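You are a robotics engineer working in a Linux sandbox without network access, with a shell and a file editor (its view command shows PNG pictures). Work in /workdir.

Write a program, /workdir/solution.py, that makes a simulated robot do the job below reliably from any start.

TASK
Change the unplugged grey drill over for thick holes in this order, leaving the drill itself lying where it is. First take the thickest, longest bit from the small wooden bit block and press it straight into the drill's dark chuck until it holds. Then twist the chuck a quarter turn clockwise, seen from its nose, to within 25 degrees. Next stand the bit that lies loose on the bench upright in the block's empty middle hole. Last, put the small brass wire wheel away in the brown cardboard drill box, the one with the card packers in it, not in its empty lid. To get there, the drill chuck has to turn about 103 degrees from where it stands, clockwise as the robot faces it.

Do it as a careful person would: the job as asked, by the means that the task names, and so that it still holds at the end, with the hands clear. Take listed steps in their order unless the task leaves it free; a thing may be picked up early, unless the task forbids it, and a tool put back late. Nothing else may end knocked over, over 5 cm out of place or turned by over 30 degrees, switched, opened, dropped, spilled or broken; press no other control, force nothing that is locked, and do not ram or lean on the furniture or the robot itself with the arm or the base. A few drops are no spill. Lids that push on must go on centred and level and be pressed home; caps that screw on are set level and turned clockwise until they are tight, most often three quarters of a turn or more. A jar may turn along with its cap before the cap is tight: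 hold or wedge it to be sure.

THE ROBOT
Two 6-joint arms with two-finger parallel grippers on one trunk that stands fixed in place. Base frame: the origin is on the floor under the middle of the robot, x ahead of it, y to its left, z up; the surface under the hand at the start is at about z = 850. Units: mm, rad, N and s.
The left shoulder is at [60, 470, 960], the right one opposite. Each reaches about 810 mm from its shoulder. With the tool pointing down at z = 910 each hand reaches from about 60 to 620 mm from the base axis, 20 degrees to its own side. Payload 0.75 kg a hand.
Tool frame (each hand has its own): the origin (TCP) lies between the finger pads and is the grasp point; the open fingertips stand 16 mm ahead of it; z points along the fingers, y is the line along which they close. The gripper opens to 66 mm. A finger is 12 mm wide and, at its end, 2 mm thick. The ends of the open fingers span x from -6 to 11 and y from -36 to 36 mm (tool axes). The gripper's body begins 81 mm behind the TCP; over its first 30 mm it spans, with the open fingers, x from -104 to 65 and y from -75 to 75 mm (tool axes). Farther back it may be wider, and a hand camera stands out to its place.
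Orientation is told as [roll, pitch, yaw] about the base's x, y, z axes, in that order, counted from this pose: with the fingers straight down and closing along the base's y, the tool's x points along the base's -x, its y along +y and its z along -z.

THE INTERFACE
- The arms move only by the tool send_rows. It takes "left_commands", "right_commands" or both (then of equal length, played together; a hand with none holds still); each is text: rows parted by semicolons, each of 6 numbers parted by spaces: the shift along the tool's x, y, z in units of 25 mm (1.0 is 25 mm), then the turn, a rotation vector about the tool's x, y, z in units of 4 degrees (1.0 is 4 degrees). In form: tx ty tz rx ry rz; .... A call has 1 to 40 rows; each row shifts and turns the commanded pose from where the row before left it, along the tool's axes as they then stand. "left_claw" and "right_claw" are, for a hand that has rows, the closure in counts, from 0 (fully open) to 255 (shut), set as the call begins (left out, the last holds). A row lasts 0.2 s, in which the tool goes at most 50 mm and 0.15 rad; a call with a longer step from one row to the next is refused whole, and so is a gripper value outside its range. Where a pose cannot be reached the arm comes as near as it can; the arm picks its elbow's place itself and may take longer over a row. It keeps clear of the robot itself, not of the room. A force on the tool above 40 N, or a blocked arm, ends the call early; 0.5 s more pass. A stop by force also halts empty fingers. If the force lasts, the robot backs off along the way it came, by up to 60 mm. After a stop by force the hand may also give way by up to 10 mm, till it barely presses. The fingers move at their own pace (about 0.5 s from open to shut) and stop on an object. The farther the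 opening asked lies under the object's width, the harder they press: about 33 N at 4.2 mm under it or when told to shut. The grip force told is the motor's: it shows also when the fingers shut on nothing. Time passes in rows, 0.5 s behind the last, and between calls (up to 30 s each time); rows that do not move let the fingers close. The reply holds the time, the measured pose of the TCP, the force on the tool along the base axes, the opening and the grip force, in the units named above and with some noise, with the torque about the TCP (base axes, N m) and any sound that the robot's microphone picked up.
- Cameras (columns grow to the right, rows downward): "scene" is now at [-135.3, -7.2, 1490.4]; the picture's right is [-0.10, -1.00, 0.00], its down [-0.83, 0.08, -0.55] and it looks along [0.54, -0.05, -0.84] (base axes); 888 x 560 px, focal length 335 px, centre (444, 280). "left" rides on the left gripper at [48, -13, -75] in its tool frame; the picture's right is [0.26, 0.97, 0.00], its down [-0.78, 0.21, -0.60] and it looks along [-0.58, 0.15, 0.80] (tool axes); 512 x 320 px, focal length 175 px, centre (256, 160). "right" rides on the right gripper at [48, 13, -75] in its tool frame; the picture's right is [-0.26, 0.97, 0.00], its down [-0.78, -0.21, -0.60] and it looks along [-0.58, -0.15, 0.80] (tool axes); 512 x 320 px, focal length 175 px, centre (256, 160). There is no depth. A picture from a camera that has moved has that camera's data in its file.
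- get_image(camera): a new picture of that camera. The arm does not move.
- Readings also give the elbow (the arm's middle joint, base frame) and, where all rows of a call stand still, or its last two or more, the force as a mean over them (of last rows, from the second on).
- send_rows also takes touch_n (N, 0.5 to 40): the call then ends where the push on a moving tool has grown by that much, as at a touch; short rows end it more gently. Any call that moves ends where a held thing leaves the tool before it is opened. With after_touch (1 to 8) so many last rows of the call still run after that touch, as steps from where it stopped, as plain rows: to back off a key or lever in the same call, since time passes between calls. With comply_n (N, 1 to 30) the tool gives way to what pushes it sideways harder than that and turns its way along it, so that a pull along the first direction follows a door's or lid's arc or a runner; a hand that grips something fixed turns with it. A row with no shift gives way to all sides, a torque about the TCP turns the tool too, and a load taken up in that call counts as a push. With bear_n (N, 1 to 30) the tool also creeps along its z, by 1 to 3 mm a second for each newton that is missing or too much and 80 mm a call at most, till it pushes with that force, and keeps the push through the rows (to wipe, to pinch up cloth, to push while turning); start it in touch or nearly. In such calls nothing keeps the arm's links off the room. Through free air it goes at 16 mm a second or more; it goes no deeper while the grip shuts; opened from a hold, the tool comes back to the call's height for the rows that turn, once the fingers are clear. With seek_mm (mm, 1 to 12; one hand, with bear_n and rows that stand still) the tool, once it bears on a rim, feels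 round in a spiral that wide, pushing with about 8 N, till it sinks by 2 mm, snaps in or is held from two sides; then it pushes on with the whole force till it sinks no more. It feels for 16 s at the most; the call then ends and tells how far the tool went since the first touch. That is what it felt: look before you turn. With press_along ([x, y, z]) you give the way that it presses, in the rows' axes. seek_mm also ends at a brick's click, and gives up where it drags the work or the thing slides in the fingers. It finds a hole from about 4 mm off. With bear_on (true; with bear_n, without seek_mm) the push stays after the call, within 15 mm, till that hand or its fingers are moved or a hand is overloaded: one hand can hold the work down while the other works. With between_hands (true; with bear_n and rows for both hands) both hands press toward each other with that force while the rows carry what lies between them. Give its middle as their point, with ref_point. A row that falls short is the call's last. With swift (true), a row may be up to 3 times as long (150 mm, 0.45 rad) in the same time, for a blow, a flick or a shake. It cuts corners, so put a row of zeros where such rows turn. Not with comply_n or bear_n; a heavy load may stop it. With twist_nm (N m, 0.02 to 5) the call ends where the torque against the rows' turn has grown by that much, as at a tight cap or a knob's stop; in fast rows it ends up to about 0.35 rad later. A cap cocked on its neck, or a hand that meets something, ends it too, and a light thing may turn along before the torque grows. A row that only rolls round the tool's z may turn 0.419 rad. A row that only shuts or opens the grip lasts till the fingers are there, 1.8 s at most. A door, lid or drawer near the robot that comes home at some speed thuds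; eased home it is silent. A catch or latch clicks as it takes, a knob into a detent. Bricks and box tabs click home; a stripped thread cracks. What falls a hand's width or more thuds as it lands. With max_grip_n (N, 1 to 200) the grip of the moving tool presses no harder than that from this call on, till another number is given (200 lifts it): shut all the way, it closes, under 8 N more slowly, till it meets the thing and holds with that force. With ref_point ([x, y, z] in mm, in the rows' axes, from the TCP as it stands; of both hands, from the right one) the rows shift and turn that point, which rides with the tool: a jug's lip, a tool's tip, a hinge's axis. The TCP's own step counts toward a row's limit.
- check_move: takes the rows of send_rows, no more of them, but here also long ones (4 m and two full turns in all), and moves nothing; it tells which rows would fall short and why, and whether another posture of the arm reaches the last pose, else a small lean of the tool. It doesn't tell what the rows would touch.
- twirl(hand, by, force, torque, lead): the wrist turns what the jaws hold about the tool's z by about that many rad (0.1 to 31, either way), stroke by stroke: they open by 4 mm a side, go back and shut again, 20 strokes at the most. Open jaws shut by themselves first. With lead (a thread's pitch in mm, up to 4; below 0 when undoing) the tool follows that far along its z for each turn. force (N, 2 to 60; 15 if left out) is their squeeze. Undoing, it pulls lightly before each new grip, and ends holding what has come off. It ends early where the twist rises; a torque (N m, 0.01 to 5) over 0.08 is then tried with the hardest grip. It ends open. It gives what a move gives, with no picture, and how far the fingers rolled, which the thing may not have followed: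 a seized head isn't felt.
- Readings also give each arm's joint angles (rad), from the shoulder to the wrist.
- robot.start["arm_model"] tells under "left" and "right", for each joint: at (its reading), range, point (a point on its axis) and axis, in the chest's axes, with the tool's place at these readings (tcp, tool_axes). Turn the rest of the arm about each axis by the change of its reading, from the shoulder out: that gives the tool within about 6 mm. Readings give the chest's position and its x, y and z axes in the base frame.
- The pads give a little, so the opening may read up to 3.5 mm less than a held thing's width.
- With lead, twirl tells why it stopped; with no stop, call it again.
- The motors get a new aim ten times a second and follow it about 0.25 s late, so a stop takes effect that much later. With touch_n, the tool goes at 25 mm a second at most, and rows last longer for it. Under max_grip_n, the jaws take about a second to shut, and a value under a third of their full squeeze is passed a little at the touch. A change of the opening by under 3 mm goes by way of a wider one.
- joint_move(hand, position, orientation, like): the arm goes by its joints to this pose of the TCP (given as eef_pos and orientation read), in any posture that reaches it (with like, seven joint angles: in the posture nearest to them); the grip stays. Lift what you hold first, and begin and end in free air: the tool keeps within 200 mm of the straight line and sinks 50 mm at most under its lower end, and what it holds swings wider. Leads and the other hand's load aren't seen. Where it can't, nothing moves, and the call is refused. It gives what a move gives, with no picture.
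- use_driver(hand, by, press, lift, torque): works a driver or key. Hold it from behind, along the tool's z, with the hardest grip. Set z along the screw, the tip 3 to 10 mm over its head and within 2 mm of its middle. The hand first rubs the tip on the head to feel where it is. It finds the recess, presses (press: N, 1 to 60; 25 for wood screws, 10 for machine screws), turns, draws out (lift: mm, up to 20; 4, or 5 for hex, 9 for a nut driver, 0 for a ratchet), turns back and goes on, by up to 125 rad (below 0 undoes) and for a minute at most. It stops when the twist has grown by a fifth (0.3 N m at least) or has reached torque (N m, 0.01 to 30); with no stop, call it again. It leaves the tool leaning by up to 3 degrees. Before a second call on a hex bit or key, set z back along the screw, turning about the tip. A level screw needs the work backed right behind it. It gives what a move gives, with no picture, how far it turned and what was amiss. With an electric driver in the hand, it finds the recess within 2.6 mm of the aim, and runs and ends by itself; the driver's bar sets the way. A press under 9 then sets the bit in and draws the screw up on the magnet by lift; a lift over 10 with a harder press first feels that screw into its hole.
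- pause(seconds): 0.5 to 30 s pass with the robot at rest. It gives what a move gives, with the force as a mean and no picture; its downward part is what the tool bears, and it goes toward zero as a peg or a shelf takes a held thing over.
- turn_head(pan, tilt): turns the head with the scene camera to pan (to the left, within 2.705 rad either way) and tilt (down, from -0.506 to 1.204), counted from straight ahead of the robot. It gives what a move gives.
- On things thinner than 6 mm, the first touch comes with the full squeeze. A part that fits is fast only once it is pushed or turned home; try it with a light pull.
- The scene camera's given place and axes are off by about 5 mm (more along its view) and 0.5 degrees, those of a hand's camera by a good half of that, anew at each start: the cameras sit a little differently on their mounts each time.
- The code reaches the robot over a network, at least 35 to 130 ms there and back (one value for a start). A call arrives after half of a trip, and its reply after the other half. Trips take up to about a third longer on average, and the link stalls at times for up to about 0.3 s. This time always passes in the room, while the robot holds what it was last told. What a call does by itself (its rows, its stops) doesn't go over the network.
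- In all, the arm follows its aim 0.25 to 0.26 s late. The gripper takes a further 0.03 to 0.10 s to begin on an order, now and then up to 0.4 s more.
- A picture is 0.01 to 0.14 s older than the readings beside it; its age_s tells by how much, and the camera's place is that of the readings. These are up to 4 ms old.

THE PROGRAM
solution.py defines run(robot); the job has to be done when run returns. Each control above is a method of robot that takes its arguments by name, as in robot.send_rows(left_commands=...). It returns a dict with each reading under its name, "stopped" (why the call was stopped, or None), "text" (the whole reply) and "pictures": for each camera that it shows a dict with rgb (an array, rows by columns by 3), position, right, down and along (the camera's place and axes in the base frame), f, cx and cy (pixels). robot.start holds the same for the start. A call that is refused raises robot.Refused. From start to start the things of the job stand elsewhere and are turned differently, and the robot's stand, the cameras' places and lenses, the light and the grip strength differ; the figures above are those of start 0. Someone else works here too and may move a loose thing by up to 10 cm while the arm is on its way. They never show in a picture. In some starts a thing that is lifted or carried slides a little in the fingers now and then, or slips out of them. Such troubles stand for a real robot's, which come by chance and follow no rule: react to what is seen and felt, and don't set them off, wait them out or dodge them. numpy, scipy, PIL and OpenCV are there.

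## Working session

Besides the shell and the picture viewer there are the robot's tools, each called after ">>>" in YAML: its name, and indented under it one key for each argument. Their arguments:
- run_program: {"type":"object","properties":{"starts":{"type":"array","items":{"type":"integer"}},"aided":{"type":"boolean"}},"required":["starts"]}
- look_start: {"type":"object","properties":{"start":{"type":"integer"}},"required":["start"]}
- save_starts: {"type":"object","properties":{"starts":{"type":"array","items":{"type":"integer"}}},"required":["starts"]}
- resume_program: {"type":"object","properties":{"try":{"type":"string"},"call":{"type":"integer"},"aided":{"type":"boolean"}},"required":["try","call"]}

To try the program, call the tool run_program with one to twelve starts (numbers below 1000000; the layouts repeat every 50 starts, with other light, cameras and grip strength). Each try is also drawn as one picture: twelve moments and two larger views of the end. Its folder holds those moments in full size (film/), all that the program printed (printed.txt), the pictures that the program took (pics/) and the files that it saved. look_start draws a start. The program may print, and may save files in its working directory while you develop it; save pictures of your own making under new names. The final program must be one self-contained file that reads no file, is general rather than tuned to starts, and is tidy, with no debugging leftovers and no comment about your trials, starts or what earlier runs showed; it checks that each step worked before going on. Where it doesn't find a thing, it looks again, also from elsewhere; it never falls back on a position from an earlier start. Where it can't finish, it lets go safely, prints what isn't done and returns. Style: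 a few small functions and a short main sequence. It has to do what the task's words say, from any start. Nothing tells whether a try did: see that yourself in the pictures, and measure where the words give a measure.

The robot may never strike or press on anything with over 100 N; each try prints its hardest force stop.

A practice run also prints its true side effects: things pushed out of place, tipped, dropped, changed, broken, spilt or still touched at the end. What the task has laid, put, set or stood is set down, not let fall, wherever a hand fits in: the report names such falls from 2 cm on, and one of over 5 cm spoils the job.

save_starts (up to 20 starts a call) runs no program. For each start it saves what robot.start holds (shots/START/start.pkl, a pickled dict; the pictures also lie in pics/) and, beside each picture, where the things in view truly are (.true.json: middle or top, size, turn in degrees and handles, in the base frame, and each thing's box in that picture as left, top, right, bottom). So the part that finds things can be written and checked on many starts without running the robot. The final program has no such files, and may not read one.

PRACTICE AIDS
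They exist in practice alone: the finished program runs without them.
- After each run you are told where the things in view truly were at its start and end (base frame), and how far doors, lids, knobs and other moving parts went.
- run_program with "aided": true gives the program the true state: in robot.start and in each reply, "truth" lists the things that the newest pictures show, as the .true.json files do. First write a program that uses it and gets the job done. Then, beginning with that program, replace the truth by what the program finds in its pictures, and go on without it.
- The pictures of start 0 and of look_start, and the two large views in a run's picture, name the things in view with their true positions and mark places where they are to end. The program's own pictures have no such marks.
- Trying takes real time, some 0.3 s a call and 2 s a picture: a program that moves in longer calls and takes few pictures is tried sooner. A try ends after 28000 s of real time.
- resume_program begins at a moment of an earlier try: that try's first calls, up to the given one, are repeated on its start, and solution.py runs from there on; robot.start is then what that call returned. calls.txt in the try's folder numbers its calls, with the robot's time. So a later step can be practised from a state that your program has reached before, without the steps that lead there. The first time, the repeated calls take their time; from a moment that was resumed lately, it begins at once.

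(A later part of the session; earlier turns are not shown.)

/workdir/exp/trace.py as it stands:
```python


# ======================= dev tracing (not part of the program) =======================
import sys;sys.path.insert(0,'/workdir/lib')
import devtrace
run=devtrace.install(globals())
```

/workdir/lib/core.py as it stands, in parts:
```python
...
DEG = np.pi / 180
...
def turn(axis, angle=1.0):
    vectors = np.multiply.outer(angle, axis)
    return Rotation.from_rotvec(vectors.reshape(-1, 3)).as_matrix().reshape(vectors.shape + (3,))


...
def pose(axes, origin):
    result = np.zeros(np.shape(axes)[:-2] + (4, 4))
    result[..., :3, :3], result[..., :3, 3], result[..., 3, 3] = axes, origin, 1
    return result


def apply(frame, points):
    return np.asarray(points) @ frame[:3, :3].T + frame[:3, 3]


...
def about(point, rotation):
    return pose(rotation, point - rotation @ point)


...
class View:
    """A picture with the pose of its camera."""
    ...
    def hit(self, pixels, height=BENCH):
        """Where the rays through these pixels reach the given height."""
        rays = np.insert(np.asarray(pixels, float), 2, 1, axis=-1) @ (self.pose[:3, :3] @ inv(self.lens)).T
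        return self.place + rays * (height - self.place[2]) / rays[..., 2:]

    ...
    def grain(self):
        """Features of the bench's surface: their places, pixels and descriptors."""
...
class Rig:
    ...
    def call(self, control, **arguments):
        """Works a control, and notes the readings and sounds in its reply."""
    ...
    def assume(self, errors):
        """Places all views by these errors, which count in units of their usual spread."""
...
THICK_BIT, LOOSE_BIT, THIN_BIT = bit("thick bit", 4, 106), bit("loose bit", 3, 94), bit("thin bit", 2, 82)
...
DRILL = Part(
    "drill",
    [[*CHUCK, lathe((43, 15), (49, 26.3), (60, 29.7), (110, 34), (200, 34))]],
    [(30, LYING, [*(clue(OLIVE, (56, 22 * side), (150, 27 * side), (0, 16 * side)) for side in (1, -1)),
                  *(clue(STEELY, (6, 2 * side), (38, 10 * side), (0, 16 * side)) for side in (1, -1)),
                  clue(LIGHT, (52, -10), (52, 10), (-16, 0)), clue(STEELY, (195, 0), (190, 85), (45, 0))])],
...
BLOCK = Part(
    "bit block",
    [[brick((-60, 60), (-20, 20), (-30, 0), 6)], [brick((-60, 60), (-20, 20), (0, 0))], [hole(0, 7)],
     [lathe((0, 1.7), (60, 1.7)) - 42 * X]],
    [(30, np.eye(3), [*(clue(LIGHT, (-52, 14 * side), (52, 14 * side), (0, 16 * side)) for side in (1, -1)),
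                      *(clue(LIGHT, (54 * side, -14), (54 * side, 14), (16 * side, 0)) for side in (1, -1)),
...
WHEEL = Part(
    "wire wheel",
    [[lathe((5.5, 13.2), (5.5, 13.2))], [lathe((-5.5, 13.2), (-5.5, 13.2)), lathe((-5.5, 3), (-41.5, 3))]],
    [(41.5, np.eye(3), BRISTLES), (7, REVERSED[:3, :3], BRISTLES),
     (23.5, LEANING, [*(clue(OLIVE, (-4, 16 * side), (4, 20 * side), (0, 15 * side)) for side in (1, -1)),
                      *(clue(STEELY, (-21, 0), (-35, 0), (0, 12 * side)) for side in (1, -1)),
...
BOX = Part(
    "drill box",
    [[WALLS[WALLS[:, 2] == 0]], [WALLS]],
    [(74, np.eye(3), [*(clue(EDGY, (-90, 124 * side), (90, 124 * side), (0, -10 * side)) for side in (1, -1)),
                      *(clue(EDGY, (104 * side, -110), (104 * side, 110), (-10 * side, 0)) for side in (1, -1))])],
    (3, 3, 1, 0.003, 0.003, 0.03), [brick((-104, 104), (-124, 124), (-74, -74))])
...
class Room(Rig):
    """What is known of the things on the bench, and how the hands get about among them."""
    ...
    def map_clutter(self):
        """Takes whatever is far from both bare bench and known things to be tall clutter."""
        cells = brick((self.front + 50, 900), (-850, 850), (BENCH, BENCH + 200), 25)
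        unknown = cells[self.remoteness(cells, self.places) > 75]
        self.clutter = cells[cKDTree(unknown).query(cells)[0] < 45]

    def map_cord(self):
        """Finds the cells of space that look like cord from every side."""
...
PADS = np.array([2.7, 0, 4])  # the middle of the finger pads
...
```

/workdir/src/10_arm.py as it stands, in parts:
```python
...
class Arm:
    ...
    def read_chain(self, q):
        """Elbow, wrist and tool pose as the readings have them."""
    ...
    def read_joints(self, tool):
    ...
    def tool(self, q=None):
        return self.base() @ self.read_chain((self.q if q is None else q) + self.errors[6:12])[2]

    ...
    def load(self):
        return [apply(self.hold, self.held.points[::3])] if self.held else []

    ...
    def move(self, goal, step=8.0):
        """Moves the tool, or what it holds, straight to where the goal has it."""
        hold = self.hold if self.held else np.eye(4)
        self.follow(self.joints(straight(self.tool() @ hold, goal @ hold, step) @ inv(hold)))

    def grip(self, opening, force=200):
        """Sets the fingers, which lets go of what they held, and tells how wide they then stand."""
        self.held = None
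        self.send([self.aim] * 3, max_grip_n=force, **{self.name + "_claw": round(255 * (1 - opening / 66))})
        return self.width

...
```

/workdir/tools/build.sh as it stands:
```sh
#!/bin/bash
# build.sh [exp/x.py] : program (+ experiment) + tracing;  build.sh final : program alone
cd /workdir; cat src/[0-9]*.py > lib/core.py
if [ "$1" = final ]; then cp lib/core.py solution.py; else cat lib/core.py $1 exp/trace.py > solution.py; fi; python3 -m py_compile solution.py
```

View /workdir/view/a.png

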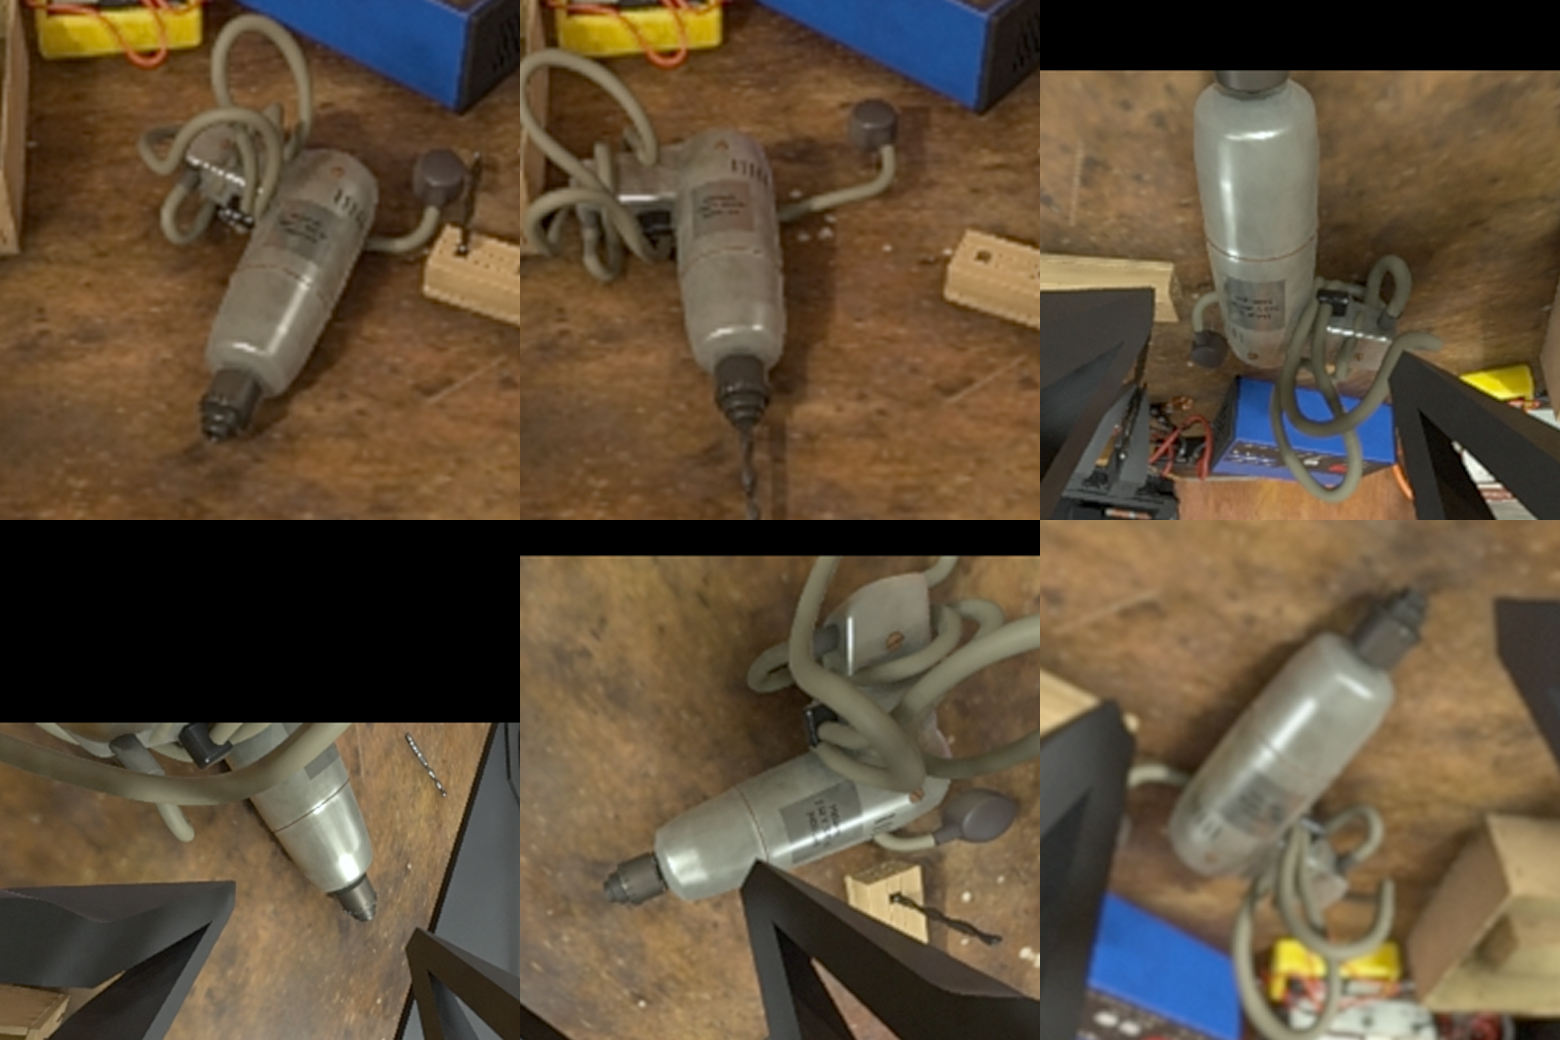

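```bash
cd /workdir; cat > exp/restore.py <<'E'


def restore(rec,run,call):
    import pickle
    D=pickle.load(open(f'/workdir/runs/{run}/log.pkl','rb'));rec.start=D['start'];room=Room(rec)
    _,arms,nv,errors=[s for s in D['states'] if s[0]==call][0]
    for d in D['views'][:nv]:
        T=d['told'];v=View(dict(rgb=d['rgb'],f=d['f'],cx=d['lens'][0,2]+.5,cy=d['lens'][1,2]+.5,position=T[:3,3],right=T[:3,0],down=T[:3,1],along=T[:3,2]),getattr(room,d['arm']) if d['arm'] else None)
        v.hands=dict(zip(room.arms,d['hands']));v.matches=d['matches'];room.views.append(v)
        if v.arm is None:room.before=v
    room.reference=room.views[0];room.reference_grain=room.reference.grain()
    room.errors=errors;room.assume(errors)
    room.bare=np.concatenate([v.hit(v.matches[0]) for v in room.views[:15] if v.matches]);room.front=np.percentile(room.bare[:,0],.3)-20
    P={p.name:p for p in(DRILL,BLOCK,THICK_BIT,LOOSE_BIT,WHEEL,BOX)};P['chuck']=DRILL;hold=None
    for f in D['extra']['fits']:
        if f['call']<=call and f['part'] in P:
            if f['result'][2,3]>500:room.places[P[f['part']]]=f['result']
            else:hold=P[f['part']],f['result']
    room.map_clutter();room.map_cord()
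    before=[s for s in D['states'] if s[0]==call-1][-1][1]
    for a,(q,aim,w),old in zip(room.arms,arms,before):
        a.q,a.width=q,w
        a.aim=old[1] if D['log'][call-1][0]=='send_rows' else aim
        for n,k,r in D['log'][:call][::-1]:
            if n=='joint_move' and k['hand']==a.name:
                a.aim=a.read_joints(pose(Rotation.from_euler('xyz',k['orientation']).as_matrix()@a.FINGERS_DOWN,k['position']));break
            if n=='send_rows' and a.name+'_commands' in k:
                i=[x is r for _,_,x in D['log']].index(True);a.aim=[s for s in D['states'] if s[0]==i][-1][1][room.arms.index(a)][1];break
        a.command=a.read_chain(a.aim)[2]
    if hold and room.right.width<9:
        room.right.held,room.right.hold=hold;room.places.pop(hold[0],None)
    room.call('pause',seconds=.5)
    return room
def dr(rec):
    T=rec.truth;d=T['electric drill']
    return '%d,%d,%d y%d t%d|%d,%d c%d g%.0f'%(*d['centre'],d['yaw'],d['tilt'],*T['drill chuck nose']['centre'][:2],T['drill chuck']['now'],T['drill trigger']['now'])
E
cat > exp/e15.py <<'E'
def main(rec):
    room=restore(rec,'032_start107',199);arm=room.right
    def watch(name,n):
        out=[dr(rec)]
        for _ in range(n):
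            room.call('pause',seconds=.5);s=dr(rec);out.append('=' if s==[o for o in out if o!='='][-1] else s)
        print('W',name,'w%.1f'%arm.width,' ; '.join(out))
    watch('open',2)
    for f in (2,8,8,30):
        arm.grip(0,f);watch('grip %d'%f,8);arm.grip(46);watch('open',4)
    arm.grip(0,30);watch('grip',2)
    for a in (-5,-5,5,5,5,5,-5,-5):
        T=arm.tool();arm.move(about(apply(T,PADS),turn(Z,a*DEG))@T);watch('yaw %d'%a,2)
    arm.grip(46);watch('open',4)
LIMIT=900
E
tools/build.sh "exp/restore.py exp/e15.py"
```

```text
(no output)
```

>>> resume_program:
  try: "032_start107"
  call: 199
  aided: true

```text
start 107: the program ran to its end; ended at 372 s after 91 calls; force stops 0; side effects: drill was pushed out of place; picture: runs/033_start107/film.png
truly, at the start (base frame, mm): drill chuck nose middle [355.0, 34.0, 874.0], turned 92.0 degrees; drill chuck middle [374.0, 27.0, 877.0], turned to 12.8 degrees (shut 0.0, open 360.0); medium drill bit middle [316.0, -180.0, 853.0], turned -90.0 degrees; bit block slot top [480.0, -162.0, 857.0], turned 66.0 degrees; wire wheel middle [446.0, 237.0, 874.0], turned 164.0 degrees; cardboard drill box top [619.0, 310.0, 853.0], turned -85.0 degrees; thin drill bit middle [463.0, -200.0, 899.0], turned 66.0 degrees; thick drill bit middle [497.0, -124.0, 911.0], turned 66.0 degrees; drill trigger middle [518.0, 22.0, 896.0], slid to -0.0 (shut 0.0, open 7.0); electric drill middle [485.0, 21.0, 892.0], turned -21.0 degrees; drill bit block middle [480.0, -162.0, 865.0], turned 66.0 degrees; grey drill cord middle [547.0, 20.0, 911.0]; drill plug middle [567.0, -114.0, 872.0], turned -102.0 degrees; cardboard drill box middle [619.0, 310.0, 887.0], turned -85.0 degrees
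truly, at the end (base frame, mm): drill chuck nose middle [399.0, 67.0, 884.0], turned -144.0 degrees; drill chuck middle [411.0, 50.0, 884.0], turned to -71.4 degrees (shut 0.0, open 360.0); medium drill bit middle [316.0, -180.0, 853.0], turned -90.0 degrees; bit block slot top [468.0, -180.0, 857.0], turned 66.0 degrees; wire wheel middle [446.0, 237.0, 874.0], turned 164.0 degrees; cardboard drill box top [619.0, 310.0, 853.0], turned -85.0 degrees; thick drill bit middle [371.0, 105.0, 884.0], turned -145.0 degrees; electric drill middle [502.0, -15.0, 892.0], turned -54.0 degrees; drill trigger middle [530.0, -33.0, 895.0], slid to -0.0 (shut 0.0, open 7.0); grey drill cord middle [552.0, -37.0, 911.0]; drill bit block middle [468.0, -180.0, 865.0], turned 66.0 degrees; drill plug middle [599.0, -146.0, 871.0], turned -86.0 degrees; cardboard drill box middle [619.0, 310.0, 887.0], turned -85.0 degrees; small card packer middle [713.0, 223.0, 867.0], turned -85.0 degrees; cardboard box lid middle [598.0, 565.0, 926.0], turned -85.0 degrees; multimeter dial middle [784.0, 114.0, 889.0], turned to 0.0 degrees (shut 0.0, open 180.0)
truly, parts that move: drill chuck turns from 0 (shut) to 360 (open) degrees: 12.8 at the start, -73.1 to 14.4 on the way, -71.4 at the end; drill trigger slides from 0 (shut) to 7 (open) mm: -0 at the start, -0 to 4.2 on the way, -0 at the end; inner bench outlet switch turns from 0 (shut) to 48 (open) degrees: 0 at the start, 0 to 0 on the way, 0 at the end; blue charger black clamp lever turns from 0 (shut) to 28 (open) degrees: -0 at the start, -0 to -0 on the way, -0 at the end; multimeter dial turns from 0 (shut) to 180 (open) degrees: 0 at the start, 0 to 0 on the way, 0 at the end
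```

```bash
cd /workdir; grep -v "grip right" runs/033_start107/out.txt | cut -c1-330
```

```text
W open w45.5 487,25,891 y-21 t8|357,36 c14 g-0 ; = ; =
W grip 2 w36.7 487,11,891 y-29 t10|360,41 c9 g-0 ; 487,11,891 y-29 t9|359,41 c8 g-0 ; 487,10,891 y-29 t9|360,41 c8 g-0 ; 485,0,891 y-35 t9|362,44 c6 g-0 ; = ; = ; = ; = ; 485,0,891 y-35 t9|361,44 c6 g-0
W open w45.4 485,0,891 y-35 t9|362,44 c6 g-0 ; = ; = ; = ; =
W grip 8 w36.4 485,0,891 y-35 t9|362,44 c5 g-0 ; 485,0,891 y-35 t9|362,44 c6 g-0 ; = ; 485,0,891 y-35 t9|361,44 c6 g-0 ; = ; = ; = ; = ; =
W open w46.8 485,0,891 y-35 t9|362,44 c6 g-0 ; = ; = ; = ; =
W grip 8 w33.9 491,9,891 y-30 t8|364,42 c2 g0 ; 489,-1,890 y-36 t7|366,44 c0 g-0 ; = ; 489,-2,890 y-36 t8|366,44 c0 g-0 ; 489,-2,890 y-36 t7|367,44 c0 g-0 ; 490,-1,890 y-35 t7|367,43 c0 g-0 ; = ; = ; 492,5,889 y-32 t6|367,42 c-3 g0
W open w45.4 492,4,890 y-32 t7|366,41 c-1 g-0 ; 492,3,890 y-32 t7|367,41 c-1 g0 ; 492,3,890 y-33 t7|367,42 c-1 g0 ; 492,2,889 y-34 t7|368,42 c-1 g0 ; 493,2,889 y-34 t7|369,43 c-1 g0
   [call 47 heard: click]
W grip 30 w0.0 493,1,889 y-33 t7|369,41 c-4 g1 ; 501,17,888 y-26 t9|373,40 c-38 g4 ; = ; 495,-15,890 y-46 t9|383,52 c-69 g-0 ; = ; = ; = ; = ; =
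W open w45.6 505,0,889 y-42 t7|388,58 c-65 g0 ; 505,0,889 y-42 t7|387,58 c-65 g0 ; 505,0,889 y-42 t8|387,58 c-65 g0 ; 505,0,889 y-42 t8|387,57 c-65 g0 ; =
W grip w0.1 505,0,889 y-42 t8|387,57 c-73 g0 ; = ; =
W yaw -5 w0.1 505,0,889 y-42 t8|387,57 c-73 g0 ; = ; =
W yaw -5 w0.1 505,0,889 y-42 t8|387,57 c-73 g0 ; = ; =
W yaw 5 w0.1 505,0,889 y-42 t8|387,57 c-73 g0 ; = ; =
W yaw 5 w0.1 505,0,889 y-42 t8|387,57 c-73 g0 ; = ; =
W yaw 5 w0.1 505,0,889 y-42 t8|387,57 c-73 g0 ; = ; =
W yaw 5 w0.1 505,0,889 y-42 t8|387,57 c-73 g0 ; = ; =
W yaw -5 w0.1 505,0,889 y-42 t8|387,57 c-73 g0 ; = ; =
W yaw -5 w0.1 505,0,889 y-42 t8|387,57 c-73 g0 ; = ; =
W open w46.0 502,-15,892 y-54 t14|399,67 c-71 g-0 ; = ; = ; = ; =
[  91   372 cpu   5 v50] END real 182 s rss 456
```

```bash
cd /workdir && wc -l src/*.py && cat src/00_head.py src/10_arm.py
```

```text
  113 src/00_head.py
  201 src/10_arm.py
  196 src/20_view.py
  242 src/30_parts.py
  203 src/40_room.py
  306 src/50_job.py
  104 src/90_main.py
 1365 total
"""Change the drill over: thick bit into the chuck, twist the chuck, loose bit
into the block, wire wheel into the box.

The arms' readings are off by degrees, so the program first calibrates both arms
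and all cameras against the grain of the bench. Everything is then measured by
fitting outlines of the known parts to the calibrated pictures.
"""
from copy import copy
from functools import cached_property, lru_cache
from itertools import product

import cv2
import numpy as np
from numpy.linalg import inv
from scipy import ndimage
from scipy.optimize import least_squares
from scipy.spatial import cKDTree
from scipy.spatial.transform import Rotation

X, Y, Z = np.eye(3)
DEG = np.pi / 180
BENCH = 850.0
AREA_CORNER, AREA_SIZE = np.array([120.0, -640.0]), (720, 1280)


class Trouble(Exception):
    """A step did not go as planned."""


class OutOfReach(Trouble):
    """No pose will do."""


# ---------------------------------------------------------------- geometry

def norm(v):
    return np.linalg.norm(v, axis=-1)


def unit(v):
    return np.asarray(v) / norm(v)[..., None]


def turn(axis, angle=1.0):
    vectors = np.multiply.outer(angle, axis)
    return Rotation.from_rotvec(vectors.reshape(-1, 3)).as_matrix().reshape(vectors.shape + (3,))


def rotvec(matrix):
    return Rotation.from_matrix(matrix[..., :3, :3]).as_rotvec()


def heading(azimuth, elevation=0.0):
    return turn(Z, azimuth) @ turn(Y, -elevation) @ X


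def pose(axes, origin):
    result = np.zeros(np.shape(axes)[:-2] + (4, 4))
    result[..., :3, :3], result[..., :3, 3], result[..., 3, 3] = axes, origin, 1
    return result


def apply(frame, points):
    return np.asarray(points) @ frame[:3, :3].T + frame[:3, 3]


def shifted(frame, shift):
    return pose(frame[:3, :3], frame[:3, 3] + shift)


def ahead(frame, distance, spin=0.0):
    """The frame moved along its own z and spun about it."""
    return frame @ pose(turn(Z, spin), distance * Z)


def about(point, rotation):
    return pose(rotation, point - rotation @ point)


def axes_from(z, x):
    """Right-handed axes with this z and with x as near to the given one as can be."""
    y = unit(np.cross(z, x))
    return np.column_stack([np.cross(y, unit(z)), y, unit(z)])


def straight(start, end, step=20.0):
    """Poses along the straight way from start (left out) to end."""
    shift, spin = end[:3, 3] - start[:3, 3], rotvec(end @ inv(start))
    count = int(max(norm(shift), 300 * norm(spin)) / step) + 1
    share = np.arange(1, count + 1) / count
    return pose(turn(spin, share) @ start[:3, :3], start[:3, 3] + np.outer(share, shift))


def span(start, end, step):
    return np.linspace(start, end, int(np.max(np.abs(np.subtract(end, start))) / step) + 2)


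def taper(near, far, step=15.0):
    """Points all through a tapered block, each end given as (z, x from, x to, y from, y to)."""
    return np.array([(x, y, z) for z, x0, x1, y0, y1 in span(near, far, step)
                     for x in span(x0, x1, step) for y in span(y0, y1, step)])


def brick(xs, ys, zs, step=15.0):
    return taper((zs[0], *xs, *ys), (zs[1], *xs, *ys), step)


def lathe(*profile):
    """Points on a convex round piece, given by (z, radius) pairs."""
    levels = np.concatenate([span(a, b, 6) for a, b in zip(profile, profile[1:])])
    ring = heading(np.arange(24) * 15 * DEG)
    return np.concatenate([z * Z + radius * ring for z, radius in levels])


# -------------------------------------------------------------------- arms

APPROACH = 50


class Arm:
    """One arm. Poses are true ones; joint angles are those that the motors read."""

    FINGERS_DOWN = np.diag([-1.0, 1.0, -1.0])
    STIFFNESS = np.array([130, 90, 330, 60, 60, 20]) * 1000.0
    FINGER = [taper((15.5, -2.5, 8, 0, 2.5), (-30, -15, 20.5, 3, 23), 5),
              taper((-30, -15, 20.5, 3, 23), (-80, -28, 34, 6, 30), 12)]
    BODY = [brick((-32, 32), (-75, 75), (-125, -80)), brick((-112, -40), (-22, 22), (-155, -81)),
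            brick((38, 65), (-28, 28), (-112, -80)), lathe((-125, 35), (-230, 38))[::5]]

    def __init__(self, robot, name, call):
        self.name, self.call = name, call
        model = robot.start["arm_model"][name]
        chest = np.round(robot.start["chest position"])
        joints = np.array(model["point"])[[1, 3, 5]] + chest
        tool = pose(proper(np.transpose(model["tool_axes"])), model["tcp"] + chest)
        self.shoulder = joints[0]
        self.links = norm(np.diff([*joints, tool[:3, 3]], axis=0))
        self.mount = inv(tool) @ camera_pose(robot.start["pictures"][name])
        self.errors = np.zeros(18)  # of the base (6), the joints' zeros (6), the camera (6)
        self.q = self.read_joints(tool)
        self.aim, self.command = self.q, tool
        real = [0, 1, 3, 4, 5, 6]
        self.limits = np.array(model["range"])[real]
        self.limits[1:3] += (self.q - np.array(model["at"])[real])[1:3, None]
        self.limits[2, 0], self.limits[4] = 0.3, (0.3, 1.95)
        self.width, self.angles = robot.start[name + "_width"], model["at"]
        self.held = self.hold = None  # the part in the fingers, and its pose in the tool frame

    @property
    def tip(self):
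        """The end of the held bit's shank, in the tool frame."""
        return self.hold[:3, 3]

    def read_chain(self, q):
        """Elbow, wrist and tool pose as the readings have them."""
        upper = turn(Z, q[..., 0]) @ turn(Y, q[..., 1])
        fore = upper @ turn(Y, q[..., 2])
        hand = fore @ turn(Z, q[..., 3]) @ turn(Y, q[..., 4]) @ turn(Z, q[..., 5])
        elbow = self.shoulder + self.links[0] * upper[..., 2]
        wrist = elbow + self.links[1] * fore[..., 2]
        return elbow, wrist, pose(hand, wrist + self.links[2] * hand[..., 2])

    def read_joints(self, tool):
        upper, fore, hand = self.links
        w = tool[..., :3, 3] - hand * tool[..., :3, 2] - self.shoulder
        waist = np.arctan2(w[..., 1], w[..., 0])
        elbow = np.arccos(np.clip((norm(w) ** 2 - upper ** 2 - fore ** 2) / (2 * upper * fore), -1, 1))
        lean = (np.arctan2(norm(w[..., :2]), w[..., 2])
                - np.arctan2(fore * np.sin(elbow), upper + fore * np.cos(elbow)))
        m = turn(Y, -lean - elbow) @ turn(Z, -waist) @ tool[..., :3, :3]
        return np.stack([waist, lean, elbow, np.arctan2(m[..., 1, 2], m[..., 0, 2]),
                         np.arccos(np.clip(m[..., 2, 2], -1, 1)),
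                         np.arctan2(m[..., 2, 1], -m[..., 2, 0])], axis=-1)

    def base(self):
        return shifted(about(self.shoulder, turn(self.errors[3:6])), self.errors[:3])

    def tool(self, q=None):
        return self.base() @ self.read_chain((self.q if q is None else q) + self.errors[6:12])[2]

    def joints(self, tool):
        return self.read_joints(inv(self.base()) @ tool) - self.errors[6:12]

    def eye(self):
        """The camera's pose in the tool frame."""
        return self.mount @ pose(turn(self.errors[15:18]), self.errors[12:15])

    def hand(self, width):
        """The hand's convex pieces in the tool frame, fingers first."""
        return [(piece + width / 2 * Y) * (1, side, 1) for piece in self.FINGER for side in (1, -1)] + self.BODY

    def load(self):
        return [apply(self.hold, self.held.points[::3])] if self.held else []

    def pieces(self, q, width):
        """The convex pieces of hand and forearm in the room."""
        elbow, wrist = apply(self.base(), self.read_chain(q + self.errors[6:12])[:2])
        forearm = apply(pose(axes_from(elbow - wrist, Y), wrist), lathe((0, 40), (self.links[1], 40))[::5])
        return [apply(self.tool(q), piece) for piece in self.hand(width)] + [forearm]

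    def slack(self, q):
        """How far the joints are from the ends of their useful range."""
        return np.minimum(q - self.limits[:, 0], self.limits[:, 1] - q).min(axis=-1)

    def levers(self, q, point=np.zeros(3)):
        """How a point of the tool moves with each joint, a row to a joint."""
        tools = self.tool(q[..., None, :] + 1e-5 * np.eye(7, 6))
        places = tools[..., :3, :3] @ point + tools[..., :3, 3]
        return (places[..., :6, :] - places[..., 6:, :]) / 1e-5

    def lag(self, q, way):
        """How far the aim must lead joints that move this way (-1 to 1), for friction and weight."""
        reach = norm((self.read_chain(q)[1] - self.shoulder)[..., :2])
        lead = way * np.array([2.6, 0, 6, 3.3, 3.6, 3]) + self.levers(q)[..., 2] * [0, 0.004, 0.011, 0.03, 0.026, 0]
        lead[..., 1] += (way[..., 1] - 1) * (3.5 + 0.035 * reach)
        lead[..., 1:3] -= 1
        return lead / 1000

    def note(self, reply):
        axes = Rotation.from_euler("xyz", reply[self.name + "_orientation"]).as_matrix()
        self.q = self.read_joints(pose(axes @ self.FINGERS_DOWN, reply[self.name + "_eef_pos"]))
        self.width, self.angles = reply[self.name + "_width"], reply[self.name + "_joint angles"]

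    def send(self, aims, **options):
        """Plays joint aims, one to a row. Rows count in 0.1 mm and mrad; the rest is carried over."""
        rows = []
        for self.aim in np.array(aims):
            for goal in straight(self.command, self.read_chain(self.aim)[2], 44):
                step = inv(self.command) @ goal
                shift, spin = step[:3, 3].round(1), rotvec(step).round(3)
                self.command = self.command @ pose(turn(spin), shift)
                rows.append(" ".join(f"{v:.6f}" for v in [*shift / 25, *spin / (4 * DEG)]))
        for first in range(0, len(rows), 40):
            options[self.name + "_commands"] = ";".join(rows[first:first + 40])
            reply = self.call("send_rows", **options)
            if reply["stopped"]:
                self.aim, self.command = self.q, self.read_chain(self.q)[2]
                raise Trouble(f"the {self.name} arm was stopped ({reply['stopped']})")

    def nudge(self, aim):
        """Sets a nearby joint aim outright, which is steadier than a row."""
        tool = self.read_chain(aim)[2]
        angles = Rotation.from_matrix(tool[:3, :3] @ self.FINGERS_DOWN).as_euler("xyz")
        try:
            self.call("joint_move", hand=self.name, position=list(tool[:3, 3]), orientation=list(angles),
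                      like=list(self.angles))
            self.aim, self.command = aim, tool
        except Trouble:
            self.send([aim])
        if self.held and self.width < 2:
            raise Trouble(f"the {self.held.name} has slipped out of the fingers")

    def gap(self, goal, point):
        return apply(goal, point) - apply(self.tool(), point)

    def steer(self, goal, point):
        """The joint angles that bring a point of the tool to where a nearby goal has it, and each joint's way."""
        gap, levers = self.gap(goal, point), self.levers(self.q, point)
        change = self.joints(goal) - self.q
        change -= np.clip(change, -0.008, 0.008)
        change += (gap - change @ levers) @ np.linalg.pinv(levers)
        return self.q + change, np.clip(change / (np.abs(change).max() + 1e-9) * 4 * min(norm(gap), 1), -1, 1)

    def settle(self, goal, point, within, tries):
        """Nudges a point of the tool to the goal, learning by how much each joint falls short either way."""
        short = np.zeros((2, 6))
        for _ in range(tries):
            if norm(self.gap(goal, point)) > within:
                target, way = self.steer(goal, point)
                ways = np.clip([-way, way], 0, 1)
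                self.nudge(target + self.lag(self.q, way) + (ways * short).sum(axis=0))
                short += 0.5 * ways * np.clip(target - self.q, -0.004, 0.004)

    def press(self, goal, point, force):
        """Steers for the goal while that point of the tool pushes with this force."""
        target, way = self.steer(goal, point)
        self.nudge(target + self.lag(self.q, way) + self.levers(self.q, point) @ force / self.STIFFNESS)

    def relax(self):
        self.nudge(self.q + self.lag(self.q, np.zeros(6)))

    def follow(self, path):
        """Follows joint angles, leading each joint by its friction."""
        steps = np.diff([self.q, *path], axis=0)
        if np.abs(steps).max() > 1:
            raise Trouble(f"the {self.name} arm cannot go that way")
        aims = path + self.lag(path, np.clip(steps / 0.001, -1, 1))
        self.send([*aims, aims[-1]])

    def path(self, stops):
        """Joint angles from the present ones through these stops, a row's length apart."""
        fine = np.concatenate([np.linspace(a, b, 60) for a, b in zip([self.q, *stops], stops)])
        steps = inv(self.tool(fine[:-1])) @ self.tool(fine[1:])
        rows = np.cumsum([0, *np.maximum(norm(steps[:, :3, 3]) / 32, norm(rotvec(steps)) / 0.125)])
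        marks = np.linspace(0, rows[-1], int(rows[-1]) + 2)[1:]
        return np.column_stack([np.interp(marks, rows, joint) for joint in fine.T])

    def move(self, goal, step=8.0):
        """Moves the tool, or what it holds, straight to where the goal has it."""
        hold = self.hold if self.held else np.eye(4)
        self.follow(self.joints(straight(self.tool() @ hold, goal @ hold, step) @ inv(hold)))

    def grip(self, opening, force=200):
        """Sets the fingers, which lets go of what they held, and tells how wide they then stand."""
        self.held = None
        self.send([self.aim] * 3, max_grip_n=force, **{self.name + "_claw": round(255 * (1 - opening / 66))})
        return self.width

    def draw_out(self, distance):
        """Draws the held bit back along its length."""
        self.move(ahead(self.tool() @ self.hold, -distance) @ inv(self.hold), 3)

    def withdraw(self):
        self.move(ahead(self.tool(), -APPROACH))
```

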